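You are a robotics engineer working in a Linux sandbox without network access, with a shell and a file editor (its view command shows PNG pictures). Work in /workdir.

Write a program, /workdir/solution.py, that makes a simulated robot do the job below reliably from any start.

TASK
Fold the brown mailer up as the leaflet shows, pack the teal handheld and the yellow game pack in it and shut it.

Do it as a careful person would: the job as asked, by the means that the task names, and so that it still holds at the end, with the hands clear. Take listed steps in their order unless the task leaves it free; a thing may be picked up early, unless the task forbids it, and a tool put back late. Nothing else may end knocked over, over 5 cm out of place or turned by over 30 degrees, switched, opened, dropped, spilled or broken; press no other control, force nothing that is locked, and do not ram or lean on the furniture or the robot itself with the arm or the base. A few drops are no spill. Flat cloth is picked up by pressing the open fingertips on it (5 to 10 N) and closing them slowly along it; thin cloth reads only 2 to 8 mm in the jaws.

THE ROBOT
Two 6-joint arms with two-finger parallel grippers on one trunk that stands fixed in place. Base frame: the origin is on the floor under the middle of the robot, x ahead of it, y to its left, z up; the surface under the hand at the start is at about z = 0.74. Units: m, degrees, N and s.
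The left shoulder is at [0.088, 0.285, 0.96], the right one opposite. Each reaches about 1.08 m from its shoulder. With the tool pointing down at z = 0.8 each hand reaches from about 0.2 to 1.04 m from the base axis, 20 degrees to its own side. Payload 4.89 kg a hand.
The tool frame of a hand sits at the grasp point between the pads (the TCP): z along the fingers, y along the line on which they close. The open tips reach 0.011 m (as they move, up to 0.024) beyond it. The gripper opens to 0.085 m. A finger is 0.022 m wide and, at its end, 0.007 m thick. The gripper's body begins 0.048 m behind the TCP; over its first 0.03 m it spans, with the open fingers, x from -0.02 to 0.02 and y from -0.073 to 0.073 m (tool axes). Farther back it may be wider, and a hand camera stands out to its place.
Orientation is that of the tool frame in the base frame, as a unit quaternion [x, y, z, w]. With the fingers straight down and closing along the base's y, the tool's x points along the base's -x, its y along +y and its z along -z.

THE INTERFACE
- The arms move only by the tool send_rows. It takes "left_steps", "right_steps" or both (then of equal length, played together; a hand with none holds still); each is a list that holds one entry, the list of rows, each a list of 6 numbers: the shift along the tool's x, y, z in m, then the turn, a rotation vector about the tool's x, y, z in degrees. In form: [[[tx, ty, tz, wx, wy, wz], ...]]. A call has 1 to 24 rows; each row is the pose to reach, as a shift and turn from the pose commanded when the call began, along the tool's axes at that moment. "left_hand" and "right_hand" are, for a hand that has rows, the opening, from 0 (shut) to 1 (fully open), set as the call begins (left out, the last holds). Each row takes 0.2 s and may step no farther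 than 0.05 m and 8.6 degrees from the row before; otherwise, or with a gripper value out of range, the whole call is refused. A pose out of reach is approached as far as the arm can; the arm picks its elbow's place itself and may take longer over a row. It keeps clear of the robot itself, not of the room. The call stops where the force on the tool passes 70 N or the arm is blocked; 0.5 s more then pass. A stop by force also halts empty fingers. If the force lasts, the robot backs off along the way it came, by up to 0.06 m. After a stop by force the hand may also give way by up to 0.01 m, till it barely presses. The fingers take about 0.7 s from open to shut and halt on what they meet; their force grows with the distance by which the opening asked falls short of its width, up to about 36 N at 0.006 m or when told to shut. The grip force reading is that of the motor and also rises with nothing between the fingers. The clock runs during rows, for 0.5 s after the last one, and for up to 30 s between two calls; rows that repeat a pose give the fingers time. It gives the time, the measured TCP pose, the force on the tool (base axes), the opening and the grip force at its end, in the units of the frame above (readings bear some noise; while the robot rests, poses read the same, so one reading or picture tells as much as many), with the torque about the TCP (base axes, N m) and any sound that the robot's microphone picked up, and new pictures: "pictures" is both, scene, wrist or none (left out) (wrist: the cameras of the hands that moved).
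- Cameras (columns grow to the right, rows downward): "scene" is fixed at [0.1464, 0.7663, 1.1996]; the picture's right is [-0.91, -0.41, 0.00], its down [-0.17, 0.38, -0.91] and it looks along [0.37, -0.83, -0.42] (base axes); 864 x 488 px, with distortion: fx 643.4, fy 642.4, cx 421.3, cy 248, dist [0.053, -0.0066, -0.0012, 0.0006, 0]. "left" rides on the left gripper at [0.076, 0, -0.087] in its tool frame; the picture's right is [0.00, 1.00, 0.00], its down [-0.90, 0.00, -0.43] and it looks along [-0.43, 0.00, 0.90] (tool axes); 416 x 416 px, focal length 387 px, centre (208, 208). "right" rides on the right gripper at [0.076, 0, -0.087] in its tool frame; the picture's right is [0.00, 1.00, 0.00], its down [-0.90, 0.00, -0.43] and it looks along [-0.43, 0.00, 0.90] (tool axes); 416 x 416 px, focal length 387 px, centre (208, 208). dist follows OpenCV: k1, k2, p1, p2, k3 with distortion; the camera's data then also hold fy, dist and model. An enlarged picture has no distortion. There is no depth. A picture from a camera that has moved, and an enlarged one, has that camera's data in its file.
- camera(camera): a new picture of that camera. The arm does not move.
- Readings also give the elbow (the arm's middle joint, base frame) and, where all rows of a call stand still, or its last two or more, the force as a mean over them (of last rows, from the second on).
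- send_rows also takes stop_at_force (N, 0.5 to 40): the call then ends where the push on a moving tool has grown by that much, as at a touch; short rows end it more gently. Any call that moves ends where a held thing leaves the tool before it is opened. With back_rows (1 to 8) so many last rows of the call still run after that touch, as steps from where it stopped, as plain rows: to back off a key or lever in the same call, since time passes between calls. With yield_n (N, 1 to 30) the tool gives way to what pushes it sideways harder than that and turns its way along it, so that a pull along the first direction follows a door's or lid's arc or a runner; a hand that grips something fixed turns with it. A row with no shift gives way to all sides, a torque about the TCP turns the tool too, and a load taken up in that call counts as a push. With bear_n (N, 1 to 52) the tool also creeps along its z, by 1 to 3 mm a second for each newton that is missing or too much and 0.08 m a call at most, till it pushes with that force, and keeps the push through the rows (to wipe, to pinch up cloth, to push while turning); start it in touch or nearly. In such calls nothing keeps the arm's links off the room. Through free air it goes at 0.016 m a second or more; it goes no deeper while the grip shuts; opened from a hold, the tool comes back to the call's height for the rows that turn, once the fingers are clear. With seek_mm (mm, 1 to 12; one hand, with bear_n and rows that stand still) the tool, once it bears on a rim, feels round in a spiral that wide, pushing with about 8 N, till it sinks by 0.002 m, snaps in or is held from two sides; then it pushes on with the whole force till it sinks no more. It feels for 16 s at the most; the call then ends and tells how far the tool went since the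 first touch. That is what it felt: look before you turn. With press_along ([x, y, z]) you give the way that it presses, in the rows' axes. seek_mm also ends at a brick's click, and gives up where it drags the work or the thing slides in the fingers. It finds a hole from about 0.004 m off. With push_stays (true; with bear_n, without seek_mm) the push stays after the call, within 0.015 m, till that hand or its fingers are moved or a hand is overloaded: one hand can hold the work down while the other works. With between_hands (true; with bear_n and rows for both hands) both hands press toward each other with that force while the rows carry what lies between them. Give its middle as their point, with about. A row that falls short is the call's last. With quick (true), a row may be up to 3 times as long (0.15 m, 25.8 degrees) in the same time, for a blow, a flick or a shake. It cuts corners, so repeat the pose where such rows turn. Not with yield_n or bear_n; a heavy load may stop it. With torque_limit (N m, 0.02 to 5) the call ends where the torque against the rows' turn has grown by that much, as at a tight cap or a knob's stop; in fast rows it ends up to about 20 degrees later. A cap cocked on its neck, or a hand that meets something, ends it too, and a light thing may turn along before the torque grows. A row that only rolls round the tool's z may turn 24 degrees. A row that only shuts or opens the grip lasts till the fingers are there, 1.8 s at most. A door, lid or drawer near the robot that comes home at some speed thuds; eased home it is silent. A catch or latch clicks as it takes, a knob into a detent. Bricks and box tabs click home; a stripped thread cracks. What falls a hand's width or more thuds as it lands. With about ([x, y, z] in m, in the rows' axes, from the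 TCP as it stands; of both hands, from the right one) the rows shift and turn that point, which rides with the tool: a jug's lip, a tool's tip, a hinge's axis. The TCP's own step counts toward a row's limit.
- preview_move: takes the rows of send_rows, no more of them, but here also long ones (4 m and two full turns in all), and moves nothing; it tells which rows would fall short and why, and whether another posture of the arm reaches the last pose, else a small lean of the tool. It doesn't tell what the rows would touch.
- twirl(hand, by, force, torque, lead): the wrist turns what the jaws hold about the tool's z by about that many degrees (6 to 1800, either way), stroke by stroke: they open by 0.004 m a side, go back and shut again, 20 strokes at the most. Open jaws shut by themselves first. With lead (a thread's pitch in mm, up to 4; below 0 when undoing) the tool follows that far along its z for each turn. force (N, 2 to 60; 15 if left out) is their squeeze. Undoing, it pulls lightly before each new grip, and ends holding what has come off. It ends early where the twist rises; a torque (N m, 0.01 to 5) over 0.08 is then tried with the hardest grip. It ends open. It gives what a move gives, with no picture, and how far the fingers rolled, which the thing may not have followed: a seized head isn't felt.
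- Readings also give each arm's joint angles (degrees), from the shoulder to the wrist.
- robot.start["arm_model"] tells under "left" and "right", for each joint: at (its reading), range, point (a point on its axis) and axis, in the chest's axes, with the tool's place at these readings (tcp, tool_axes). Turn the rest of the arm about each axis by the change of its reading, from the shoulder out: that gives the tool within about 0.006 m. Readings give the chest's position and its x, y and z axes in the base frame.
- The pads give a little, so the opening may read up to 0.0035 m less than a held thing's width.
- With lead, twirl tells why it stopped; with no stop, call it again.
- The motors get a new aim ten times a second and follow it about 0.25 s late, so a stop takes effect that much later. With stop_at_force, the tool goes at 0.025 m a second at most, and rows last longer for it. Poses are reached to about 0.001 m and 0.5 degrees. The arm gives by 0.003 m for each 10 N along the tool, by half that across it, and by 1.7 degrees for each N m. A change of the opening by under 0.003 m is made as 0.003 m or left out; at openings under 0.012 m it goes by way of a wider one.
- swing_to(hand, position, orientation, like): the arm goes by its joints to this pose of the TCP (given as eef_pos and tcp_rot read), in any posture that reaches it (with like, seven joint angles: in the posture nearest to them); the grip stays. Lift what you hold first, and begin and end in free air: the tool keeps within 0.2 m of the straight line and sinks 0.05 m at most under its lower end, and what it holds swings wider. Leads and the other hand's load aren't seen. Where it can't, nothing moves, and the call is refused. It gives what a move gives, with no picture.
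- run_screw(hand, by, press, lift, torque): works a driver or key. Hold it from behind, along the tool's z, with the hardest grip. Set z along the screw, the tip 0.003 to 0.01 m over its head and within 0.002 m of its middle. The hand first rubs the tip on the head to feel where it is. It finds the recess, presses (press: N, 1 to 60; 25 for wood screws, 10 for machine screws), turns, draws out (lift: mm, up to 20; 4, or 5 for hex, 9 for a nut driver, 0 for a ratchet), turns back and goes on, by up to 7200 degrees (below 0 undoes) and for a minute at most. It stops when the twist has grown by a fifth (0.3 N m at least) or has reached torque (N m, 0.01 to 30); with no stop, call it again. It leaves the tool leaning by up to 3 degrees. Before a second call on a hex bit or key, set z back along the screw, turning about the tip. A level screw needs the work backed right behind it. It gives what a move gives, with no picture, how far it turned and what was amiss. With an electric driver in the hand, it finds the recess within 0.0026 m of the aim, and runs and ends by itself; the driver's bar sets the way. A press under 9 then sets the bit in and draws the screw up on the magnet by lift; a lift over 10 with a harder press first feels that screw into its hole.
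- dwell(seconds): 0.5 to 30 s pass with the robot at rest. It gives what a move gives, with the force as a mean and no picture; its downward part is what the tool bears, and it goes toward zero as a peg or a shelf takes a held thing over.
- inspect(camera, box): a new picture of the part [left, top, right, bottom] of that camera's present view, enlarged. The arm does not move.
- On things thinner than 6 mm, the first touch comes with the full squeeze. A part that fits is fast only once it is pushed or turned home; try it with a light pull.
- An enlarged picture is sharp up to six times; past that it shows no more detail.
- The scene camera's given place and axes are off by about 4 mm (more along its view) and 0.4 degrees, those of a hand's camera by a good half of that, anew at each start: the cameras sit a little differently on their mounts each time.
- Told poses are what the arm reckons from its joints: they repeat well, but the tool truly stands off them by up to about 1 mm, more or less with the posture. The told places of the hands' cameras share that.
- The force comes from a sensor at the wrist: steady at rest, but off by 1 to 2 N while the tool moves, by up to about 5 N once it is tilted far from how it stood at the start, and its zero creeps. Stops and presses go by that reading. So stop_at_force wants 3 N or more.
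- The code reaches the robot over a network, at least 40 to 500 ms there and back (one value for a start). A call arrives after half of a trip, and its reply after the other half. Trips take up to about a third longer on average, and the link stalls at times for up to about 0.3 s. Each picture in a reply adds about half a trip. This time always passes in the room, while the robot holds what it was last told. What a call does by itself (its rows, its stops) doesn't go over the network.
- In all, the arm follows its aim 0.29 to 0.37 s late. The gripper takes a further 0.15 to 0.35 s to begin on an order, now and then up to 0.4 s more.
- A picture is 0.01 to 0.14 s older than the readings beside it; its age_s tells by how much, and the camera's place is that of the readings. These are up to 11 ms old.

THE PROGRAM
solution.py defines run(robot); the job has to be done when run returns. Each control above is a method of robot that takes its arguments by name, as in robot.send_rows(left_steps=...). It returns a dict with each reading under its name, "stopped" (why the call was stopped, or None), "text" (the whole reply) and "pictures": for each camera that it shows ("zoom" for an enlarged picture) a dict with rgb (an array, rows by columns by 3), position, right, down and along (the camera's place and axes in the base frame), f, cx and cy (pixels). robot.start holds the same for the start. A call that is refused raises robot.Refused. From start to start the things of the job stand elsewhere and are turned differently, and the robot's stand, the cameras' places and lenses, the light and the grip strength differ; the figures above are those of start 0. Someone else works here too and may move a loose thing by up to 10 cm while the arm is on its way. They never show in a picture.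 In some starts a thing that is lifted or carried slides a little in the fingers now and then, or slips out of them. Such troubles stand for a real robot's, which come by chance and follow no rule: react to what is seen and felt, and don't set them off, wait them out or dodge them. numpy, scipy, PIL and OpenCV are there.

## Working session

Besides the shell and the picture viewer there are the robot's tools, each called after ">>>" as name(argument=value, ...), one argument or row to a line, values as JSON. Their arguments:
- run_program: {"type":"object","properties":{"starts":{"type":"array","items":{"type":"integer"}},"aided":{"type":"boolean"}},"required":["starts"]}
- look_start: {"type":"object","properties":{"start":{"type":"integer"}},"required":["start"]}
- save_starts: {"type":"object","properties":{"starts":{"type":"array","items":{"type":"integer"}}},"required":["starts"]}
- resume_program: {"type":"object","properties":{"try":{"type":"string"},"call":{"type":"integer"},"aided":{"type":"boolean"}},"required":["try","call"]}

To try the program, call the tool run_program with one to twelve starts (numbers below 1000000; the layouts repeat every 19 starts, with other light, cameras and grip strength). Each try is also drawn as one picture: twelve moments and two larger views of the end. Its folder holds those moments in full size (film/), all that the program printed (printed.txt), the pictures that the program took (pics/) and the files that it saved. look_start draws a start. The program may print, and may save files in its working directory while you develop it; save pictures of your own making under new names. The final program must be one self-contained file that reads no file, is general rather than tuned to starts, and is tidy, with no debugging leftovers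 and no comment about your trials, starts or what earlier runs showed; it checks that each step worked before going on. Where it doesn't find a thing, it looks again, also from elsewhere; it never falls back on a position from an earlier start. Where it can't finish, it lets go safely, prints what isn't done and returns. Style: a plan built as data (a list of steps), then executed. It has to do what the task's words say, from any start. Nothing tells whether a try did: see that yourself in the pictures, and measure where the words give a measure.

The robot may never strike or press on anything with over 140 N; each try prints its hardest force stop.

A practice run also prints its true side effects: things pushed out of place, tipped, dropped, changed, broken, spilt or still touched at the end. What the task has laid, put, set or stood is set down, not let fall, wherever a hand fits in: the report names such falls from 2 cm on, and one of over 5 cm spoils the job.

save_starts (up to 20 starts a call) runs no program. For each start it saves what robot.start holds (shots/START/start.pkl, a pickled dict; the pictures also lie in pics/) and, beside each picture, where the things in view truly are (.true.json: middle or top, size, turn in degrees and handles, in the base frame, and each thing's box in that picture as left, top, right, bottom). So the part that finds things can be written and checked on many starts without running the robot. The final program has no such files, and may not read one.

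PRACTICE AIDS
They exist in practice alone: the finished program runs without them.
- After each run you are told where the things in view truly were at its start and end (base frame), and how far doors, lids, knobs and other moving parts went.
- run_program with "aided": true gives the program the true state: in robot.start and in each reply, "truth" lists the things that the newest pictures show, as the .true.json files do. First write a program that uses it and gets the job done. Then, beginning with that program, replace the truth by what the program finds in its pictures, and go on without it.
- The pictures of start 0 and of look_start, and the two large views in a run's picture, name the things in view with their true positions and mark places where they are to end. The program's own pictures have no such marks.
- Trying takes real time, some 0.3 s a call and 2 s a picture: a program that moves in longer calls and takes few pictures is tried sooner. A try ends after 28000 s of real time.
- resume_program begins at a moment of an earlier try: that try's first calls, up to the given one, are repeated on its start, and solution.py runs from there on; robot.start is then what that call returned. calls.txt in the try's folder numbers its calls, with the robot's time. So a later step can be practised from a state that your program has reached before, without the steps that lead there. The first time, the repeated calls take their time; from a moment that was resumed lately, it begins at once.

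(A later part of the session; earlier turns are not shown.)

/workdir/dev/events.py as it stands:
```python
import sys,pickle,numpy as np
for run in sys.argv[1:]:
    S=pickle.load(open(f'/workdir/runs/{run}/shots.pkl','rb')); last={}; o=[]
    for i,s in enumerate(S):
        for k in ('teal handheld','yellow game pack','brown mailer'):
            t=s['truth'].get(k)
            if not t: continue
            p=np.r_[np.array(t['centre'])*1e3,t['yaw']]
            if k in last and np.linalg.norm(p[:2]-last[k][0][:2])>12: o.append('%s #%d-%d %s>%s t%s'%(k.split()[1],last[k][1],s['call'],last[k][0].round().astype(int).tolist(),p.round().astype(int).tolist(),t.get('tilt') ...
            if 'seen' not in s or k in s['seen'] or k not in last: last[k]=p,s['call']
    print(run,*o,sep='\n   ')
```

>>> run_program(
  starts=[21,27,20,24,25,26,29,30],
  aided=true,
)

```text
start 21: the program ran to its end; ended at 967 s after 468 calls; force stops 3, the hardest at 70 N; side effects: none; picture: runs/056_start21/film.png
truly, at the start (base frame, m): brown mailer middle [0.509, -0.121, 0.741], turned 131.0 degrees; teal handheld middle [0.65, -0.34, 0.749], turned 50.0 degrees; brown mailer inside top [0.506, -0.123, 0.743], turned 131.0 degrees; yellow game pack middle [0.494, 0.152, 0.748], turned -14.0 degrees; brown mailer left back ear middle [0.522, -0.265, 0.741], turned to 0.0 degrees (shut 90.0, open 0.0); brown mailer left lid wing middle [0.449, -0.313, 0.741], turned to 0.0 degrees (shut 90.0, open 0.0); brown mailer left outer wall middle [0.591, -0.216, 0.741], turned to -0.0 degrees (shut 90.0, open 0.0); brown mailer left wall top middle [0.612, -0.24, 0.741], turned to 0.0 degrees (shut 90.0, open 0.0); brown mailer left inner wall middle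 [0.634, -0.265, 0.741], turned to 0.0 degrees (shut 90.0, open 0.0); brown mailer back wall middle [0.444, -0.177, 0.741], turned to -0.0 degrees (shut 90.0, open 0.0); brown mailer lid middle [0.38, -0.232, 0.741], turned to -0.0 degrees (shut 90.0, open 0.0); brown mailer right front ear middle [0.496, 0.023, 0.741], turned to -0.0 degrees (shut 90.0, open 0.0); brown mailer left front ear middle [0.65, -0.154, 0.741], turned to -0.0 degrees (shut 90.0, open 0.0); brown mailer tuck flap middle [0.319, -0.285, 0.741], turned to -0.0 degrees (shut 90.0, open 0.0); brown mailer right wall top middle [0.405, -0.001, 0.741], turned to 0.0 degrees (shut 90.0, open 0.0); brown mailer right inner wall middle [0.384, 0.023, 0.741], turned to 0.0 degrees (shut 90.0, open 0.0)
truly, at the end (base frame, m): brown mailer middle [0.483, -0.103, 0.741], turned -90.0 degrees; teal handheld middle [0.512, -0.104, 0.752], turned 90.0 degrees; brown mailer inside top [0.487, -0.103, 0.743], turned -90.0 degrees; yellow game pack middle [0.461, -0.089, 0.751], turned 90.0 degrees; brown mailer right wall top middle [0.483, -0.195, 0.8], turned to 92.2 degrees (shut 90.0, open 0.0); brown mailer left wall top middle [0.483, -0.01, 0.8], turned to 91.4 degrees (shut 90.0, open 0.0); brown mailer right front ear middle [0.451, -0.195, 0.77], turned to 89.5 degrees (shut 90.0, open 0.0); brown mailer right lid wing middle [0.484, -0.185, 0.777], turned to 96.4 degrees (shut 90.0, open 0.0); brown mailer left lid wing middle [0.484, -0.02, 0.777], turned to 94.8 degrees (shut 90.0, open 0.0); brown mailer lid middle [0.484, -0.103, 0.798], turned to 91.3 degrees (shut 90.0, open 0.0); brown mailer right outer wall middle [0.483, -0.199, 0.771], turned to 89.5 degrees (shut 90.0, open 0.0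); brown mailer right inner wall middle [0.483, -0.192, 0.771], turned to 87.1 degrees (shut 90.0, open 0.0); brown mailer left outer wall middle [0.483, -0.007, 0.771], turned to 89.5 degrees (shut 90.0, open 0.0); brown mailer left inner wall middle [0.483, -0.014, 0.771], turned to 87.9 degrees (shut 90.0, open 0.0); brown mailer front wall middle [0.426, -0.103, 0.771], turned to 89.3 degrees (shut 90.0, open 0.0); brown mailer tuck flap middle [0.429, -0.103, 0.77], turned to 88.3 degrees (shut 90.0, open 0.0)
truly, parts that move: brown mailer left back ear turns from 90 (shut) to 0 (open) degrees: 0 at the start, -51.6 to 157.5 on the way, 89.5 at the end; brown mailer left lid wing turns from 90 (shut) to 0 (open) degrees: 0 at the start, 0 to 165.9 on the way, 94.8 at the end; brown mailer left outer wall turns from 90 (shut) to 0 (open) degrees: -0 at the start, -0.1 to 90.5 on the way, 89.5 at the end; brown mailer left wall top turns from 90 (shut) to 0 (open) degrees: 0 at the start, 0 to 95 on the way, 91.4 at the end; brown mailer left inner wall turns from 90 (shut) to 0 (open) degrees: 0 at the start, 0 to 140 on the way, 87.9 at the end; brown mailer back wall turns from 90 (shut) to 0 (open) degrees: -0 at the start, -0 to 152.9 on the way, 91.1 at the end; brown mailer lid turns from 90 (shut) to 0 (open) degrees: -0 at the start, -55.3 to 91.3 on the way, 91.3 at the end; brown mailer right front ear turns from 90 (shut) to 0 (open) degrees: -0 at the start, -47.7 to 151.6 on the way, 89.5 at the end
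#27 47s lift the lid's edge FAILED @510,-120,131 (1.0 1.1 -0.1) lid=1/0 
Trying to lift the lid's edge: stopped in row 3 (right hand): the force on the tool passed its limit at 70 N (the readings are from after the stop); the commanded pose is now the measured one
#51 90s lift the lid's edge FAILED @510,-120,131 (-0.5 -0.9 -1.0) lid=2/0 
Trying to lift the lid's edge: stopped in row 5 (right hand): the force on the tool passed its limit at 70 N (the readings are from after the stop); the commanded pose is now the measured one
#76 135s lift the lid's edge FAILED @513,-118,132 (-0.1 -0.1 -0.2) lid=-1/0 
Trying to lift the lid's edge: stopped in row 4 (right hand): the force on the tool passed its limit at 70 N (the readings are from after the stop); the commanded pose is now the measured one
#153 296s lift the front wall FAILED @467,-99,-90 (2.0 1.0 0.1) front=0/1 
Trying to lift the front wall: the fingers missed the game pack
The mailer is folded, packed and shut.

start 27: the program ran to its end; ended at 732 s after 365 calls; force stops 0; side effects: none; picture: runs/056_start27/film.png
truly, at the start (base frame, m): brown mailer middle [0.336, -0.041, 0.741], turned -54.0 degrees; teal handheld middle [0.535, -0.207, 0.749], turned -121.0 degrees; brown mailer inside top [0.339, -0.038, 0.743], turned -54.0 degrees; yellow game pack middle [0.552, 0.238, 0.748], turned 55.0 degrees; yellow cloth middle [0.54, -0.414, 0.756], its own corners [[0.515, -0.345, 0.741], [0.464, -0.428, 0.741], [0.594, -0.533, 0.741], [0.634, -0.355, 0.741]], 34% lying open; brown mailer right inner wall middle [0.449, -0.194, 0.741], turned to 0.0 degrees (shut 90.0, open 0.0); mailer leaflet middle [0.808, -0.04, 0.873], turned -105.0 degrees; brown mailer right wall top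 middle [0.43, -0.168, 0.741], turned to 0.0 degrees (shut 90.0, open 0.0); brown mailer right back ear middle [0.474, -0.085, 0.741], turned to 0.0 degrees (shut 90.0, open 0.0); brown mailer tuck flap middle [0.538, 0.108, 0.741], turned to -0.0 degrees (shut 90.0, open 0.0); brown mailer right outer wall middle [0.41, -0.142, 0.741], turned to -0.0 degrees (shut 90.0, open 0.0); brown mailer right lid wing middle [0.537, -0.025, 0.741], turned to 0.0 degrees (shut 90.0, open 0.0); brown mailer left lid wing middle [0.411, 0.146, 0.741], turned to 0.0 degrees (shut 90.0, open 0.0); brown mailer lid middle [0.473, 0.06, 0.741], turned to -0.0 degrees (shut 90.0, open 0.0); brown mailer right front ear middle [0.337, -0.185, 0.741], turned to -0.0 degrees (shut 90.0, open 0.0); brown mailer back wall middle [0.405, 0.01, 0.741], turned to -0.0 degrees (shut 90.0, open 0.0)
truly, at the end (base frame, m): brown mailer middle [0.422, 0.017, 0.741], turned -90.0 degrees; teal handheld middle [0.45, 0.019, 0.752], turned -90.0 degrees; brown mailer inside top [0.426, 0.017, 0.743], turned -90.0 degrees; yellow game pack middle [0.398, 0.03, 0.751], turned 89.0 degrees; brown mailer right wall top middle [0.422, -0.076, 0.801], turned to 90.4 degrees (shut 90.0, open 0.0); brown mailer left wall top middle [0.421, 0.11, 0.8], turned to 90.9 degrees (shut 90.0, open 0.0); brown mailer right front ear middle [0.39, -0.076, 0.77], turned to 89.5 degrees (shut 90.0, open 0.0); brown mailer right lid wing middle [0.422, -0.065, 0.777], turned to 95.9 degrees (shut 90.0, open 0.0); brown mailer left lid wing middle [0.422, 0.1, 0.777], turned to 94.2 degrees (shut 90.0, open 0.0); brown mailer lid middle [0.422, 0.017, 0.798], turned to 91.3 degrees (shut 90.0, open 0.0); brown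 mailer right outer wall middle [0.422, -0.079, 0.771], turned to 89.5 degrees (shut 90.0, open 0.0); brown mailer right inner wall middle [0.422, -0.072, 0.771], turned to 88.9 degrees (shut 90.0, open 0.0); brown mailer left outer wall middle [0.421, 0.113, 0.771], turned to 89.5 degrees (shut 90.0, open 0.0); brown mailer left inner wall middle [0.421, 0.106, 0.771], turned to 88.4 degrees (shut 90.0, open 0.0); brown mailer front wall middle [0.365, 0.017, 0.771], turned to 89.3 degrees (shut 90.0, open 0.0); brown mailer tuck flap middle [0.368, 0.017, 0.77], turned to 88.2 degrees (shut 90.0, open 0.0)
truly, parts that move: brown mailer right inner wall turns from 90 (shut) to 0 (open) degrees: 0 at the start, 0 to 130.7 on the way, 88.9 at the end; brown mailer right wall top turns from 90 (shut) to 0 (open) degrees: 0 at the start, -0.6 to 93.3 on the way, 90.4 at the end; brown mailer right back ear turns from 90 (shut) to 0 (open) degrees: 0 at the start, -58 to 150.7 on the way, 89.5 at the end; brown mailer tuck flap turns from 90 (shut) to 0 (open) degrees: -0 at the start, -13.1 to 119.2 on the way, 88.2 at the end; brown mailer right outer wall turns from 90 (shut) to 0 (open) degrees: -0 at the start, -0 to 90.4 on the way, 89.5 at the end; brown mailer right lid wing turns from 90 (shut) to 0 (open) degrees: 0 at the start, 0 to 165.4 on the way, 95.9 at the end; brown mailer left lid wing turns from 90 (shut) to 0 (open) degrees: 0 at the start, 0 to 163 on the way, 94.2 at the end; brown mailer lid turns from 90 (shut) to 0 (open) degrees: -0 at the start, -57.5 to 91.4 on the way, 91.3 at the end
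The mailer is folded, packed and shut.

start 20: the program ran to its end; ended at 706 s after 343 calls; force stops 0; side effects: none; picture: runs/056_start20/film.png
truly, at the start (base frame, m): brown mailer middle [0.389, -0.003, 0.741], turned -91.0 degrees; teal handheld middle [0.534, -0.268, 0.749], turned 2.0 degrees; brown mailer inside top [0.393, -0.003, 0.743], turned -91.0 degrees; yellow game pack middle [0.528, 0.221, 0.748], turned 165.0 degrees; brown mailer left lid wing middle [0.562, 0.099, 0.741], turned to 0.0 degrees (shut 90.0, open 0.0); brown mailer left back ear middle [0.476, 0.112, 0.741], turned to 0.0 degrees (shut 90.0, open 0.0); brown mailer left inner wall middle [0.393, 0.188, 0.741], turned to 0.0 degrees (shut 90.0, open 0.0); brown mailer tuck flap middle [0.64, -0.009, 0.741], turned to -0.0 degrees (shut 90.0, open 0.0); brown mailer left wall top middle [0.393, 0.156, 0.741], turned to 0.0 degrees (shut 90.0, open 0.0); brown mailer lid middle [0.559, -0.007, 0.741], turned to -0.0 degrees (shut 90.0, open 0.0); brown mailer left outer wall middle [0.392, 0.123, 0.741], turned to -0.0 degrees (shut 90.0, open 0.0); brown mailer right lid wing middle [0.557, -0.113, 0.741], turned to 0.0 degrees (shut 90.0, open 0.0); mailer leaflet middle [0.825, -0.025, 0.873], turned -92.0 degrees; brown mailer right back ear middle [0.47, -0.122, 0.741], turned to 0.0 degrees (shut 90.0, open 0.0); brown mailer back wall middle [0.475, -0.005, 0.741], turned to -0.0 degrees (shut 90.0, open 0.0); yellow cloth middle [0.54, -0.414, 0.756], its own corners [[0.515, -0.345, 0.741], [0.464, -0.428, 0.741], [0.594, -0.533, 0.741], [0.634, -0.355, 0.741]], 34% lying open
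truly, at the end (base frame, m): brown mailer middle [0.425, -0.002, 0.741], turned -90.0 degrees; teal handheld middle [0.454, -0.001, 0.752], turned 90.0 degrees; brown mailer inside top [0.429, -0.002, 0.743], turned -90.0 degrees; yellow game pack middle [0.402, 0.013, 0.751], turned -90.0 degrees; brown mailer left wall top middle [0.425, 0.091, 0.8], turned to 93.0 degrees (shut 90.0, open 0.0); brown mailer right wall top middle [0.425, -0.094, 0.8], turned to 92.2 degrees (shut 90.0, open 0.0); brown mailer right front ear middle [0.393, -0.094, 0.77], turned to 89.5 degrees (shut 90.0, open 0.0); brown mailer left lid wing middle [0.425, 0.081, 0.777], turned to 95.9 degrees (shut 90.0, open 0.0); brown mailer right lid wing middle [0.426, -0.084, 0.777], turned to 95.0 degrees (shut 90.0, open 0.0); brown mailer lid middle [0.425, -0.002, 0.798], turned to 91.2 degrees (shut 90.0, open 0.0); brown mailer left outer wall middle [0.425, 0.094, 0.771], turned to 89.5 degrees (shut 90.0, open 0.0); brown mailer left inner wall middle [0.425, 0.087, 0.771], turned to 86.3 degrees (shut 90.0, open 0.0); brown mailer right outer wall middle [0.425, -0.098, 0.771], turned to 89.5 degrees (shut 90.0, open 0.0); brown mailer right inner wall middle [0.425, -0.091, 0.771], turned to 87.1 degrees (shut 90.0, open 0.0); brown mailer front wall middle [0.368, -0.002, 0.771], turned to 89.2 degrees (shut 90.0, open 0.0); brown mailer tuck flap middle [0.371, -0.002, 0.77], turned to 88.3 degrees (shut 90.0, open 0.0)
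truly, parts that move: brown mailer left lid wing turns from 90 (shut) to 0 (open) degrees: 0 at the start, 0 to 166.3 on the way, 95.9 at the end; brown mailer left back ear turns from 90 (shut) to 0 (open) degrees: 0 at the start, -54.8 to 159.6 on the way, 89.5 at the end; brown mailer left inner wall turns from 90 (shut) to 0 (open) degrees: 0 at the start, 0 to 139.6 on the way, 86.3 at the end; brown mailer tuck flap turns from 90 (shut) to 0 (open) degrees: -0 at the start, -13 to 122.9 on the way, 88.3 at the end; brown mailer left wall top turns from 90 (shut) to 0 (open) degrees: 0 at the start, 0 to 94.5 on the way, 93 at the end; brown mailer lid turns from 90 (shut) to 0 (open) degrees: -0 at the start, -56 to 91.2 on the way, 91.2 at the end; brown mailer left outer wall turns from 90 (shut) to 0 (open) degrees: -0 at the start, -0.1 to 90.5 on the way, 89.5 at the end; brown mailer right lid wing turns from 90 (shut) to 0 (open) degrees: 0 at the start, 0 to 166.3 on the way, 95 at the end
The mailer is folded, packed and shut.

start 24: the program ran to its end; ended at 659 s after 335 calls; force stops 0; side effects: none; picture: runs/056_start24/film.png
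truly, at the start (base frame, m): brown mailer middle [0.368, 0.016, 0.741], turned -101.0 degrees; teal handheld middle [0.352, -0.268, 0.749], turned -179.0 degrees; brown mailer inside top [0.372, 0.015, 0.743], turned -101.0 degrees; yellow game pack middle [0.556, 0.242, 0.748], turned -100.0 degrees; brown mailer right lid wing middle [0.515, -0.122, 0.741], turned to 0.0 degrees (shut 90.0, open 0.0); brown mailer left back ear middle [0.474, 0.114, 0.741], turned to 0.0 degrees (shut 90.0, open 0.0); brown mailer left inner wall middle [0.406, 0.203, 0.741], turned to 0.0 degrees (shut 90.0, open 0.0); yellow cloth middle [0.54, -0.414, 0.756], its own corners [[0.515, -0.345, 0.741], [0.464, -0.428, 0.741], [0.594, -0.533, 0.741], [0.634, -0.355, 0.741]], 34% lying open; brown mailer right back ear middle [0.428, -0.116, 0.741], turned to 0.0 degrees (shut 90.0, open 0.0); mailer leaflet middle [0.777, -0.074, 0.873], turned -81.0 degrees; brown mailer left wall top middle [0.399, 0.171, 0.741], turned to 0.0 degrees (shut 90.0, open 0.0); brown mailer left lid wing middle [0.557, 0.086, 0.741], turned to 0.0 degrees (shut 90.0, open 0.0); brown mailer left outer wall middle [0.393, 0.139, 0.741], turned to -0.0 degrees (shut 90.0, open 0.0); brown mailer tuck flap middle [0.614, -0.034, 0.741], turned to -0.0 degrees (shut 90.0, open 0.0); brown mailer lid middle [0.535, -0.018, 0.741], turned to -0.0 degrees (shut 90.0, open 0.0); brown mailer right inner wall middle [0.33, -0.171, 0.741], turned to 0.0 degrees (shut 90.0, open 0.0)
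truly, at the end (base frame, m): brown mailer middle [0.423, 0.021, 0.741], turned -90.0 degrees; teal handheld middle [0.451, 0.021, 0.752], turned -90.0 degrees; brown mailer inside top [0.427, 0.021, 0.743], turned -90.0 degrees; yellow game pack middle [0.399, 0.036, 0.751], turned -90.0 degrees; brown mailer left wall top middle [0.422, 0.114, 0.8], turned to 93.0 degrees (shut 90.0, open 0.0); brown mailer right wall top middle [0.424, -0.071, 0.8], turned to 92.1 degrees (shut 90.0, open 0.0); brown mailer right front ear middle [0.392, -0.072, 0.77], turned to 89.5 degrees (shut 90.0, open 0.0); brown mailer left lid wing middle [0.423, 0.104, 0.777], turned to 95.8 degrees (shut 90.0, open 0.0); brown mailer right lid wing middle [0.424, -0.061, 0.777], turned to 96.4 degrees (shut 90.0, open 0.0); brown mailer lid middle [0.423, 0.021, 0.798], turned to 91.4 degrees (shut 90.0, open 0.0); brown mailer left outer wall middle [0.422, 0.117, 0.771], turned to 89.5 degrees (shut 90.0, open 0.0); brown mailer left inner wall middle [0.422, 0.11, 0.771], turned to 86.3 degrees (shut 90.0, open 0.0); brown mailer right outer wall middle [0.424, -0.075, 0.771], turned to 89.5 degrees (shut 90.0, open 0.0); brown mailer right inner wall middle [0.424, -0.068, 0.771], turned to 87.2 degrees (shut 90.0, open 0.0); brown mailer front wall middle [0.366, 0.021, 0.771], turned to 89.3 degrees (shut 90.0, open 0.0); brown mailer tuck flap middle [0.369, 0.021, 0.77], turned to 88.2 degrees (shut 90.0, open 0.0)
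truly, parts that move: brown mailer right lid wing turns from 90 (shut) to 0 (open) degrees: 0 at the start, 0 to 169.4 on the way, 96.4 at the end; brown mailer left back ear turns from 90 (shut) to 0 (open) degrees: 0 at the start, -42.7 to 157.5 on the way, 89.5 at the end; brown mailer left inner wall turns from 90 (shut) to 0 (open) degrees: 0 at the start, 0 to 138.5 on the way, 86.3 at the end; brown mailer right back ear turns from 90 (shut) to 0 (open) degrees: 0 at the start, -42.7 to 153 on the way, 89.5 at the end; brown mailer left wall top turns from 90 (shut) to 0 (open) degrees: 0 at the start, 0 to 94.6 on the way, 93 at the end; brown mailer left lid wing turns from 90 (shut) to 0 (open) degrees: 0 at the start, 0 to 169.1 on the way, 95.8 at the end; brown mailer left outer wall turns from 90 (shut) to 0 (open) degrees: -0 at the start, -0 to 90.5 on the way, 89.5 at the end; brown mailer tuck flap turns from 90 (shut) to 0 (open) degrees: -0 at the start, -13.3 to 121 on the way, 88.2 at the end
The mailer is folded, packed and shut.

start 25: the program ran to its end; ended at 792 s after 340 calls; force stops 0; side effects: none; picture: runs/056_start25/film.png
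truly, at the start (base frame, m): brown mailer middle [0.384, 0.05, 0.741], turned -71.0 degrees; teal handheld middle [0.58, -0.196, 0.749], turned -48.0 degrees; brown mailer inside top [0.388, 0.051, 0.743], turned -71.0 degrees; yellow game pack middle [0.572, 0.311, 0.748], turned -104.0 degrees; brown mailer right inner wall middle [0.446, -0.131, 0.741], turned to 0.0 degrees (shut 90.0, open 0.0); brown mailer right wall top middle [0.435, -0.1, 0.741], turned to 0.0 degrees (shut 90.0, open 0.0); yellow cloth middle [0.54, -0.364, 0.756], its own corners [[0.515, -0.295, 0.741], [0.464, -0.378, 0.741], [0.594, -0.483, 0.741], [0.634, -0.305, 0.741]], 34% lying open; brown mailer right outer wall middle [0.425, -0.069, 0.741], turned to -0.0 degrees (shut 90.0, open 0.0); brown mailer right back ear middle [0.502, -0.034, 0.741], turned to 0.0 degrees (shut 90.0, open 0.0); brown mailer left lid wing middle [0.512, 0.206, 0.741], turned to 0.0 degrees (shut 90.0, open 0.0); brown mailer right front ear middle [0.342, -0.088, 0.741], turned to -0.0 degrees (shut 90.0, open 0.0); brown mailer right lid wing middle [0.581, 0.005, 0.741], turned to 0.0 degrees (shut 90.0, open 0.0); brown mailer left back ear middle [0.427, 0.188, 0.741], turned to 0.0 degrees (shut 90.0, open 0.0); brown mailer tuck flap middle [0.622, 0.131, 0.741], turned to -0.0 degrees (shut 90.0, open 0.0); brown mailer lid middle [0.546, 0.105, 0.741], turned to -0.0 degrees (shut 90.0, open 0.0); mailer leaflet middle [0.807, 0.114, 0.873], turned -82.0 degrees
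truly, at the end (base frame, m): brown mailer middle [0.428, 0.029, 0.741], turned -89.0 degrees; teal handheld middle [0.456, 0.03, 0.752], turned 91.0 degrees; brown mailer inside top [0.432, 0.029, 0.743], turned -89.0 degrees; yellow game pack middle [0.403, 0.045, 0.751], turned -89.0 degrees; brown mailer right wall top middle [0.429, -0.063, 0.801], turned to 88.2 degrees (shut 90.0, open 0.0); brown mailer left wall top middle [0.426, 0.122, 0.8], turned to 91.1 degrees (shut 90.0, open 0.0); brown mailer right front ear middle [0.397, -0.064, 0.77], turned to 89.5 degrees (shut 90.0, open 0.0); brown mailer right lid wing middle [0.429, -0.053, 0.777], turned to 96.2 degrees (shut 90.0, open 0.0); brown mailer left lid wing middle [0.427, 0.111, 0.777], turned to 96.0 degrees (shut 90.0, open 0.0); brown mailer lid middle [0.428, 0.029, 0.798], turned to 91.2 degrees (shut 90.0, open 0.0); brown mailer right outer wall middle [0.429, -0.067, 0.771], turned to 89.5 degrees (shut 90.0, open 0.0); brown mailer right inner wall middle [0.429, -0.06, 0.772], turned to 91.1 degrees (shut 90.0, open 0.0); brown mailer left outer wall middle [0.426, 0.125, 0.771], turned to 89.5 degrees (shut 90.0, open 0.0); brown mailer left inner wall middle [0.426, 0.118, 0.771], turned to 88.2 degrees (shut 90.0, open 0.0); brown mailer front wall middle [0.371, 0.028, 0.771], turned to 89.2 degrees (shut 90.0, open 0.0); brown mailer tuck flap middle [0.374, 0.028, 0.77], turned to 88.4 degrees (shut 90.0, open 0.0)
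truly, parts that move: brown mailer right inner wall turns from 90 (shut) to 0 (open) degrees: 0 at the start, 0 to 129.5 on the way, 91.1 at the end; brown mailer right wall top turns from 90 (shut) to 0 (open) degrees: 0 at the start, -0.5 to 90.9 on the way, 88.2 at the end; brown mailer right outer wall turns from 90 (shut) to 0 (open) degrees: -0 at the start, -0.1 to 90.5 on the way, 89.5 at the end; brown mailer right back ear turns from 90 (shut) to 0 (open) degrees: 0 at the start, -59.3 to 150.6 on the way, 89.5 at the end; brown mailer left lid wing turns from 90 (shut) to 0 (open) degrees: 0 at the start, 0 to 165.5 on the way, 96 at the end; brown mailer right front ear turns from 90 (shut) to 0 (open) degrees: -0 at the start, -38.2 to 151.5 on the way, 89.5 at the end; brown mailer right lid wing turns from 90 (shut) to 0 (open) degrees: 0 at the start, 0 to 166.9 on the way, 96.2 at the end; brown mailer left back ear turns from 90 (shut) to 0 (open) degrees: 0 at the start, -59.3 to 157.7 on the way, 89.5 at the end
The mailer is folded, packed and shut.

start 26: the program ran to its end; ended at 767 s after 381 calls; force stops 1, the hardest at 70 N; side effects: none; picture: runs/056_start26/film.png
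truly, at the start (base frame, m): brown mailer middle [0.386, 0.003, 0.741], turned -97.0 degrees; teal handheld middle [0.615, -0.2, 0.749], turned 21.0 degrees; brown mailer inside top [0.39, 0.002, 0.743], turned -97.0 degrees; yellow game pack middle [0.522, 0.257, 0.748], turned -34.0 degrees; brown mailer right lid wing middle [0.543, -0.123, 0.741], turned to 0.0 degrees (shut 90.0, open 0.0); yellow cloth middle [0.64, -0.414, 0.756], its own corners [[0.615, -0.345, 0.741], [0.564, -0.428, 0.741], [0.694, -0.533, 0.741], [0.734, -0.355, 0.741]], 34% lying open; mailer leaflet middle [0.846, -0.083, 0.873], turned -85.0 degrees; brown mailer right back ear middle [0.456, -0.124, 0.741], turned to 0.0 degrees (shut 90.0, open 0.0); brown mailer tuck flap middle [0.635, -0.027, 0.741], turned to -0.0 degrees (shut 90.0, open 0.0); brown mailer left inner wall middle [0.408, 0.192, 0.741], turned to 0.0 degrees (shut 90.0, open 0.0); brown mailer lid middle [0.555, -0.018, 0.741], turned to -0.0 degrees (shut 90.0, open 0.0); brown mailer left back ear middle [0.484, 0.109, 0.741], turned to 0.0 degrees (shut 90.0, open 0.0); brown mailer left lid wing middle [0.568, 0.088, 0.741], turned to 0.0 degrees (shut 90.0, open 0.0); brown mailer left wall top middle [0.405, 0.16, 0.741], turned to 0.0 degrees (shut 90.0, open 0.0); brown mailer left outer wall middle [0.401, 0.127, 0.741], turned to -0.0 degrees (shut 90.0, open 0.0); brown mailer right inner wall middle [0.363, -0.187, 0.741], turned to 0.0 degrees (shut 90.0, open 0.0)
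truly, at the end (base frame, m): brown mailer middle [0.416, 0.0, 0.741], turned -88.0 degrees; teal handheld middle [0.444, 0.0, 0.752], turned 92.0 degrees; brown mailer inside top [0.42, 0.0, 0.743], turned -88.0 degrees; yellow game pack middle [0.392, 0.013, 0.751], turned -88.0 degrees; brown mailer left wall top middle [0.412, 0.092, 0.8], turned to 92.9 degrees (shut 90.0, open 0.0); brown mailer right wall top middle [0.42, -0.093, 0.8], turned to 92.0 degrees (shut 90.0, open 0.0); brown mailer right front ear middle [0.388, -0.094, 0.77], turned to 89.5 degrees (shut 90.0, open 0.0); brown mailer left lid wing middle [0.413, 0.082, 0.777], turned to 95.6 degrees (shut 90.0, open 0.0); brown mailer right lid wing middle [0.42, -0.084, 0.777], turned to 93.3 degrees (shut 90.0, open 0.0); brown mailer left outer wall middle [0.412, 0.096, 0.771], turned to 89.5 degrees (shut 90.0, open 0.0); brown mailer lid middle [0.416, 0.0, 0.798], turned to 91.3 degrees (shut 90.0, open 0.0); brown mailer left inner wall middle [0.412, 0.088, 0.771], turned to 86.4 degrees (shut 90.0, open 0.0); brown mailer right outer wall middle [0.42, -0.096, 0.771], turned to 89.5 degrees (shut 90.0, open 0.0); brown mailer right inner wall middle [0.419, -0.089, 0.771], turned to 87.3 degrees (shut 90.0, open 0.0); brown mailer front wall middle [0.359, -0.003, 0.771], turned to 89.3 degrees (shut 90.0, open 0.0); brown mailer tuck flap middle [0.362, -0.003, 0.77], turned to 88.3 degrees (shut 90.0, open 0.0)
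truly, parts that move: brown mailer right lid wing turns from 90 (shut) to 0 (open) degrees: 0 at the start, -0.1 to 164.2 on the way, 93.3 at the end; brown mailer right back ear turns from 90 (shut) to 0 (open) degrees: 0 at the start, -54.5 to 152 on the way, 89.5 at the end; brown mailer tuck flap turns from 90 (shut) to 0 (open) degrees: -0 at the start, -14.2 to 119.3 on the way, 88.3 at the end; brown mailer left inner wall turns from 90 (shut) to 0 (open) degrees: 0 at the start, 0 to 139.9 on the way, 86.4 at the end; brown mailer lid turns from 90 (shut) to 0 (open) degrees: -0 at the start, -56.1 to 91.3 on the way, 91.3 at the end; brown mailer left back ear turns from 90 (shut) to 0 (open) degrees: 0 at the start, -54.5 to 154.2 on the way, 89.5 at the end; brown mailer left lid wing turns from 90 (shut) to 0 (open) degrees: 0 at the start, 0 to 167.1 on the way, 95.6 at the end; brown mailer left wall top turns from 90 (shut) to 0 (open) degrees: 0 at the start, 0 to 94.6 on the way, 92.9 at the end
#134 280s lift the right side's edge FAILED @407,-3,-89 (0.2 0.4 -0.4) ri=-3/-0 
Trying to lift the right side's edge: the crease 'right inner' rests at only -3 degrees
#222 456s roll the left side wall in a FAILED @411,-4,-89 (0.8 -1.1 0.5) lo=0/90 lr=0/29 li=26/133 front=89/89 back=89/89 
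Trying to roll the left side wall in and lock it: stopped in row 7 (right hand): the force on the tool passed its limit at 70 N (the readings are from after the stop); the commanded pose is now the measured one
The mailer is folded, packed and shut.

start 29: the program ran to its end; ended at 727 s after 362 calls; force stops 0; side effects: none; picture: runs/056_start29/film.png
truly, at the start (base frame, m): brown mailer middle [0.481, 0.012, 0.741], turned -78.0 degrees; teal handheld middle [0.656, -0.191, 0.749], turned -31.0 degrees; brown mailer inside top [0.485, 0.013, 0.743], turned -78.0 degrees; yellow game pack middle [0.567, 0.295, 0.748], turned -133.0 degrees; yellow cloth middle [0.69, -0.364, 0.756], its own corners [[0.665, -0.295, 0.741], [0.614, -0.378, 0.741], [0.744, -0.483, 0.741], [0.784, -0.305, 0.741]], 34% lying open; brown mailer right inner wall middle [0.52, -0.175, 0.741], turned to 0.0 degrees (shut 90.0, open 0.0); brown mailer right wall top middle [0.514, -0.143, 0.741], turned to 0.0 degrees (shut 90.0, open 0.0); brown mailer right back ear middle [0.588, -0.086, 0.741], turned to 0.0 degrees (shut 90.0, open 0.0); brown mailer right outer wall middle [0.507, -0.111, 0.741], turned to -0.0 degrees (shut 90.0, open 0.0); brown mailer right lid wing middle [0.671, -0.057, 0.741], turned to 0.0 degrees (shut 90.0, open 0.0); brown mailer left lid wing middle [0.627, 0.151, 0.741], turned to 0.0 degrees (shut 90.0, open 0.0); brown mailer right front ear middle [0.422, -0.12, 0.741], turned to -0.0 degrees (shut 90.0, open 0.0); brown mailer left back ear middle [0.54, 0.144, 0.741], turned to 0.0 degrees (shut 90.0, open 0.0); brown mailer back wall middle [0.566, 0.029, 0.741], turned to -0.0 degrees (shut 90.0, open 0.0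); brown mailer lid middle [0.648, 0.047, 0.741], turned to -0.0 degrees (shut 90.0, open 0.0); brown mailer left inner wall middle [0.442, 0.198, 0.741], turned to 0.0 degrees (shut 90.0, open 0.0)
truly, at the end (base frame, m): brown mailer middle [0.497, 0.007, 0.741], turned -90.0 degrees; teal handheld middle [0.526, 0.008, 0.752], turned 90.0 degrees; brown mailer inside top [0.501, 0.007, 0.743], turned -90.0 degrees; yellow game pack middle [0.473, 0.021, 0.751], turned -90.0 degrees; brown mailer right wall top middle [0.497, -0.085, 0.8], turned to 92.0 degrees (shut 90.0, open 0.0); brown mailer left wall top middle [0.497, 0.1, 0.8], turned to 93.0 degrees (shut 90.0, open 0.0); brown mailer right front ear middle [0.465, -0.086, 0.77], turned to 89.5 degrees (shut 90.0, open 0.0); brown mailer left lid wing middle [0.497, 0.09, 0.777], turned to 95.3 degrees (shut 90.0, open 0.0); brown mailer right lid wing middle [0.498, -0.075, 0.777], turned to 95.2 degrees (shut 90.0, open 0.0); brown mailer lid middle [0.497, 0.007, 0.798], turned to 91.2 degrees (shut 90.0, open 0.0); brown mailer left outer wall middle [0.497, 0.103, 0.771], turned to 89.5 degrees (shut 90.0, open 0.0); brown mailer right outer wall middle [0.497, -0.089, 0.771], turned to 89.5 degrees (shut 90.0, open 0.0); brown mailer right inner wall middle [0.497, -0.082, 0.771], turned to 87.3 degrees (shut 90.0, open 0.0); brown mailer left inner wall middle [0.497, 0.096, 0.771], turned to 86.3 degrees (shut 90.0, open 0.0); brown mailer front wall middle [0.44, 0.007, 0.771], turned to 89.2 degrees (shut 90.0, open 0.0); brown mailer tuck flap middle [0.443, 0.007, 0.77], turned to 88.4 degrees (shut 90.0, open 0.0)
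truly, parts that move: brown mailer right inner wall turns from 90 (shut) to 0 (open) degrees: 0 at the start, 0 to 130.6 on the way, 87.3 at the end; brown mailer right wall top turns from 90 (shut) to 0 (open) degrees: 0 at the start, -0.3 to 94.4 on the way, 92 at the end; brown mailer right back ear turns from 90 (shut) to 0 (open) degrees: 0 at the start, -54.2 to 149.9 on the way, 89.5 at the end; brown mailer right outer wall turns from 90 (shut) to 0 (open) degrees: -0 at the start, -0.1 to 90.5 on the way, 89.5 at the end; brown mailer right lid wing turns from 90 (shut) to 0 (open) degrees: 0 at the start, 0 to 165.9 on the way, 95.2 at the end; brown mailer left lid wing turns from 90 (shut) to 0 (open) degrees: 0 at the start, 0 to 165.5 on the way, 95.3 at the end; brown mailer right front ear turns from 90 (shut) to 0 (open) degrees: -0 at the start, -41.2 to 151.5 on the way, 89.5 at the end; brown mailer left back ear turns from 90 (shut) to 0 (open) degrees: 0 at the start, -54.2 to 160 on the way, 89.5 at the end
The mailer is folded, packed and shut.

start 30: the program ran to its end; ended at 700 s after 356 calls; force stops 0; side effects: none; picture: runs/056_start30/film.png
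truly, at the start (base frame, m): brown mailer middle [0.475, -0.055, 0.741], turned -106.0 degrees; teal handheld middle [0.457, -0.325, 0.749], turned -146.0 degrees; brown mailer inside top [0.479, -0.057, 0.743], turned -106.0 degrees; yellow game pack middle [0.687, 0.176, 0.748], turned -161.0 degrees; yellow cloth middle [0.64, -0.463, 0.756], its own corners [[0.615, -0.395, 0.741], [0.564, -0.478, 0.741], [0.694, -0.583, 0.741], [0.734, -0.405, 0.741]], 34% lying open; brown mailer left inner wall middle [0.528, 0.128, 0.741], turned to 0.0 degrees (shut 90.0, open 0.0); brown mailer left wall top middle [0.519, 0.097, 0.741], turned to 0.0 degrees (shut 90.0, open 0.0); brown mailer left outer wall middle [0.51, 0.065, 0.741], turned to -0.0 degrees (shut 90.0, open 0.0); brown mailer right lid wing middle [0.61, -0.205, 0.741], turned to 0.0 degrees (shut 90.0, open 0.0); brown mailer left back ear middle [0.589, 0.034, 0.741], turned to 0.0 degrees (shut 90.0, open 0.0); brown mailer right back ear middle [0.524, -0.192, 0.741], turned to 0.0 degrees (shut 90.0, open 0.0); brown mailer left front ear middle [0.426, 0.081, 0.741], turned to -0.0 degrees (shut 90.0, open 0.0); brown mailer right inner wall middle [0.422, -0.239, 0.741], turned to 0.0 degrees (shut 90.0, open 0.0); brown mailer right wall top middle [0.431, -0.208, 0.741], turned to 0.0 degrees (shut 90.0, open 0.0); brown mailer left lid wing middle [0.669, -0.001, 0.741], turned to 0.0 degrees (shut 90.0, open 0.0); brown mailer right outer wall middle [0.44, -0.176, 0.741], turned to -0.0 degrees (shut 90.0, open 0.0)
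truly, at the end (base frame, m): brown mailer middle [0.49, 0.01, 0.741], turned -90.0 degrees; teal handheld middle [0.518, 0.01, 0.752], turned -90.0 degrees; brown mailer inside top [0.494, 0.01, 0.743], turned -90.0 degrees; yellow game pack middle [0.466, 0.023, 0.751], turned -91.0 degrees; brown mailer right wall top middle [0.49, -0.083, 0.801], turned to 86.4 degrees (shut 90.0, open 0.0); brown mailer left wall top middle [0.49, 0.102, 0.8], turned to 91.5 degrees (shut 90.0, open 0.0); brown mailer right front ear middle [0.458, -0.083, 0.77], turned to 89.5 degrees (shut 90.0, open 0.0); brown mailer right lid wing middle [0.49, -0.073, 0.777], turned to 94.8 degrees (shut 90.0, open 0.0); brown mailer left lid wing middle [0.49, 0.092, 0.777], turned to 94.8 degrees (shut 90.0, open 0.0); brown mailer lid middle [0.49, 0.01, 0.798], turned to 91.2 degrees (shut 90.0, open 0.0); brown mailer right inner wall middle [0.49, -0.079, 0.772], turned to 92.9 degrees (shut 90.0, open 0.0); brown mailer right outer wall middle [0.49, -0.087, 0.771], turned to 89.5 degrees (shut 90.0, open 0.0); brown mailer left outer wall middle [0.49, 0.106, 0.771], turned to 89.5 degrees (shut 90.0, open 0.0); brown mailer left inner wall middle [0.49, 0.098, 0.771], turned to 87.8 degrees (shut 90.0, open 0.0); brown mailer front wall middle [0.433, 0.009, 0.771], turned to 89.2 degrees (shut 90.0, open 0.0); brown mailer tuck flap middle [0.436, 0.009, 0.77], turned to 88.4 degrees (shut 90.0, open 0.0)
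truly, parts that move: brown mailer left inner wall turns from 90 (shut) to 0 (open) degrees: 0 at the start, 0 to 140 on the way, 87.8 at the end; brown mailer left wall top turns from 90 (shut) to 0 (open) degrees: 0 at the start, 0 to 94.1 on the way, 91.5 at the end; brown mailer left outer wall turns from 90 (shut) to 0 (open) degrees: -0 at the start, -0 to 90.5 on the way, 89.5 at the end; brown mailer right lid wing turns from 90 (shut) to 0 (open) degrees: 0 at the start, 0 to 164.8 on the way, 94.8 at the end; brown mailer left back ear turns from 90 (shut) to 0 (open) degrees: 0 at the start, -53 to 156.2 on the way, 90.1 at the end; brown mailer right back ear turns from 90 (shut) to 0 (open) degrees: 0 at the start, -53 to 148.4 on the way, 89.5 at the end; brown mailer left front ear turns from 90 (shut) to 0 (open) degrees: -0 at the start, -41.2 to 156.5 on the way, 89.5 at the end; brown mailer right inner wall turns from 90 (shut) to 0 (open) degrees: 0 at the start, 0 to 131.9 on the way, 92.9 at the end
The mailer is folded, packed and shut.
```

```bash
cd /workdir; grep -n -B3 -A1 "70 N" runs/056_start21/log.txt | cut -c1-130; echo; grep -A32 -m1 "== lift the front" runs/056_start21/log.txt | cut -c1-150; python3 dev/events.py 056_start21 | cut -c1-120
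```

```text
22-  #24 41s r 3 tip [ -0.4 287.8   6.9] F [ 0.2 -0.5 -0.4] g0.0 other 41
23-  #25 44s r 12 tip [ -0.2 287.6   3.2] F [-0.3  0.2  9. ] g0.0 other 40
24-  #26 46s r 4 tip [ -0.2 287.6   3.3] F [ 0.7 -0.3  5.6] g0.0 other 41
25:  #27 47s r 21 tip [  1.  285.7   3.3] F [0.4 0.8 0.5] g0.0 other 5 stopped in row 3 (right hand): the force on the tool passed
26-==> FAILED @510,-120,131 
--
48-  #48 84s r 3 tip [ -0.5 287.1   7.1] F [ 0.1 -0.6 -0.8] g0.0 other 41
49-  #49 87s r 12 tip [ -0.2 287.3   3. ] F [ 0.3 -0.2  9.1] g0.0 other 40
50-  #50 89s r 4 tip [ -0.3 287.3   3. ] F [0.7 2.3 6. ] g0.0 other 40
51:  #51 90s r 21 tip [  1.7 282.4   6.4] F [ 4.8 -3.7  3. ] g0.0 other 4 stopped in row 5 (right hand): the force on the tool pas
52-==> FAILED @510,-120,131 
--
75-  #73 130s r 12 tip [  0.4 286.4   2.9] F [-0.7 -0.6  8.6] g0.0 other 40
76-  #74 132s r 4 tip [  0.4 286.4   2.9] F [-0.7 -0.5  8.6] g0.0 other 41
77-  #75 134s r 4 tip [  0.4 286.4   3. ] F [ 0.1 -0.9  4.8] g0.0 other 41
78:  #76 135s r 21 tip [  1.9 284.    3.1] F [-0.1  2.1  4.9] g0.0 other 6 stopped in row 4 (right hand): the force on the tool pa
79-==> FAILED @513,-118,132 

== lift the front wall
  #131 260s l 10 tip [ 43.2  47.1 136.6] F [0.5 1.2 0.7] g0.0 other -0
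  look 22 r x1 moved 0.1 err (1.9 1.1 0.1) lid=14/16 flap=8/9 back=48/47 front=0/1
  #133 263s l 8 tip [-23.   42.4   8.9] F [1.  1.5 0.4] g0.0 other -0
  #134 265s l 6 tip [-22.9  42.1   5.2] F [ 4.2 -5.  39.4] g0.0 other -0
  look 23 r x1 moved 0.1 err (2.0 1.0 0.1) lid=13/16 flap=8/9 back=49/47 front=0/1
  #136 267s l 1 tip [-23.   42.2   5.3] F [ 1.4 -0.2 11.9] g0.0 other -0
  #137 269s l 5 tip [ 42.6  47.2 115.8] F [0.6 1.9 0.1] g0.0 other -1
  #138 272s l 10 tip [ 362.   17. 1015.] F [ 0.4 -0.1  0.4] g85.3 other -1
  #139 275s l 9 tip [  0.1   1.2 138.7] F [0.2 0.3 0.2] g85.3 other -1
  #141 277s l 2 tip [  0.2  -0.3 138.5] F [-0.1  0.4  0.2] g85.3 other -1
  #143 280s l 7 tip [-55.1   0.8 138. ] F [0.2 0.2 0.2] g85.3 other -1
  #145 282s l 7 tip [-24.2  49.4 163.3] F [-0.5  0.1 -0.3] g85.3 other -0
  #147 284s l 3 tip [ -0.8   0.  138.1] F [-0.2  0.6  0.4] g85.3 other -1
  #149 286s l 3 tip [-54.8  -0.5 137.6] F [0.  0.2 0.3] g85.3 other -0
  #151 288s l 2 tip [ 0.1  0.7 99.3] F [-0.2  0.1  0.1] g68.4 other -0
  #152 293s l 3 tip [0.3 0.6 9.2] F [-0.1  0.4  0.8] g68.4 other -0
  #153 296s l 5 tip [0.6 0.6 1.1] F [-0.1  0.2  0.6] g0.0 other -0
==> FAILED @467,-99,-90 
  #154 297s l 1 tip [250.9  28.6   7.4] F [-0.   0.5  0.2] g0.0 other -0
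  #155 299s l 3 tip [250.9  28.6   7.3] F [0.1 0.1 0.3] g20.0 other -1
  #156 preview every row is in reach
  #157 301s l 4 tip [251.   28.5  77. ] F [0.2 0.3 0. ] g20.0 other -0
  #158 303s l 9 tip [ 364.   18. 1037.] F [0.6 0.1 0. ] g84.8 other -0
== lift the front wall
  look 30 r x1 moved 0.3 err (1.8 0.9 0.1) lid=14/16 flap=8/9 back=48/47 front=1/1
  #160 307s l 10 tip [ 42.   46.3 136.2] F [0.8 1.3 0.9] g0.0 other -0
  look 31 r x1 moved 0.1 err (1.9 1.0 0.1) lid=13/16 flap=8/9 back=49/47 front=1/1
  #162 310s l 8 tip [-22.5  42.    8.7] F [1.4 1.7 0.2] g0.0 other -0
  #163 312s l 6 tip [-22.7  41.9   5.2] F [ 4.3 -4.9 39.6] g0.0 other -1
  look 32 r x1 moved 0.1 err (1.9 0.9 0.1) lid=12/16 flap=7/9 back=49/47 front=1/1
  #165 315s r 6 tip [ 459. -147.  996.] F [0.4 0.8 0.3] g85.3 other 40
  #167 318s r 5 tip [474. -88. 994.] F [0.4 0.1 0. ] g85.3 other 40
056_start21
   mailer #113-128 [513, -119, 741, 132]>[465, -100, 741, -90] t0
   game #150-159 [494, 152, 748, -14]>[568, 171, 748, -12] t0
   handheld #392-403 [650, -340, 749, 50]>[483, -103, 752, 90] t0
   handheld #403-410 [483, -103, 752, 90]>[511, -104, 752, 90] t0
   game #424-436 [568, 171, 748, -12]>[461, -88, 751, 90] t0
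```

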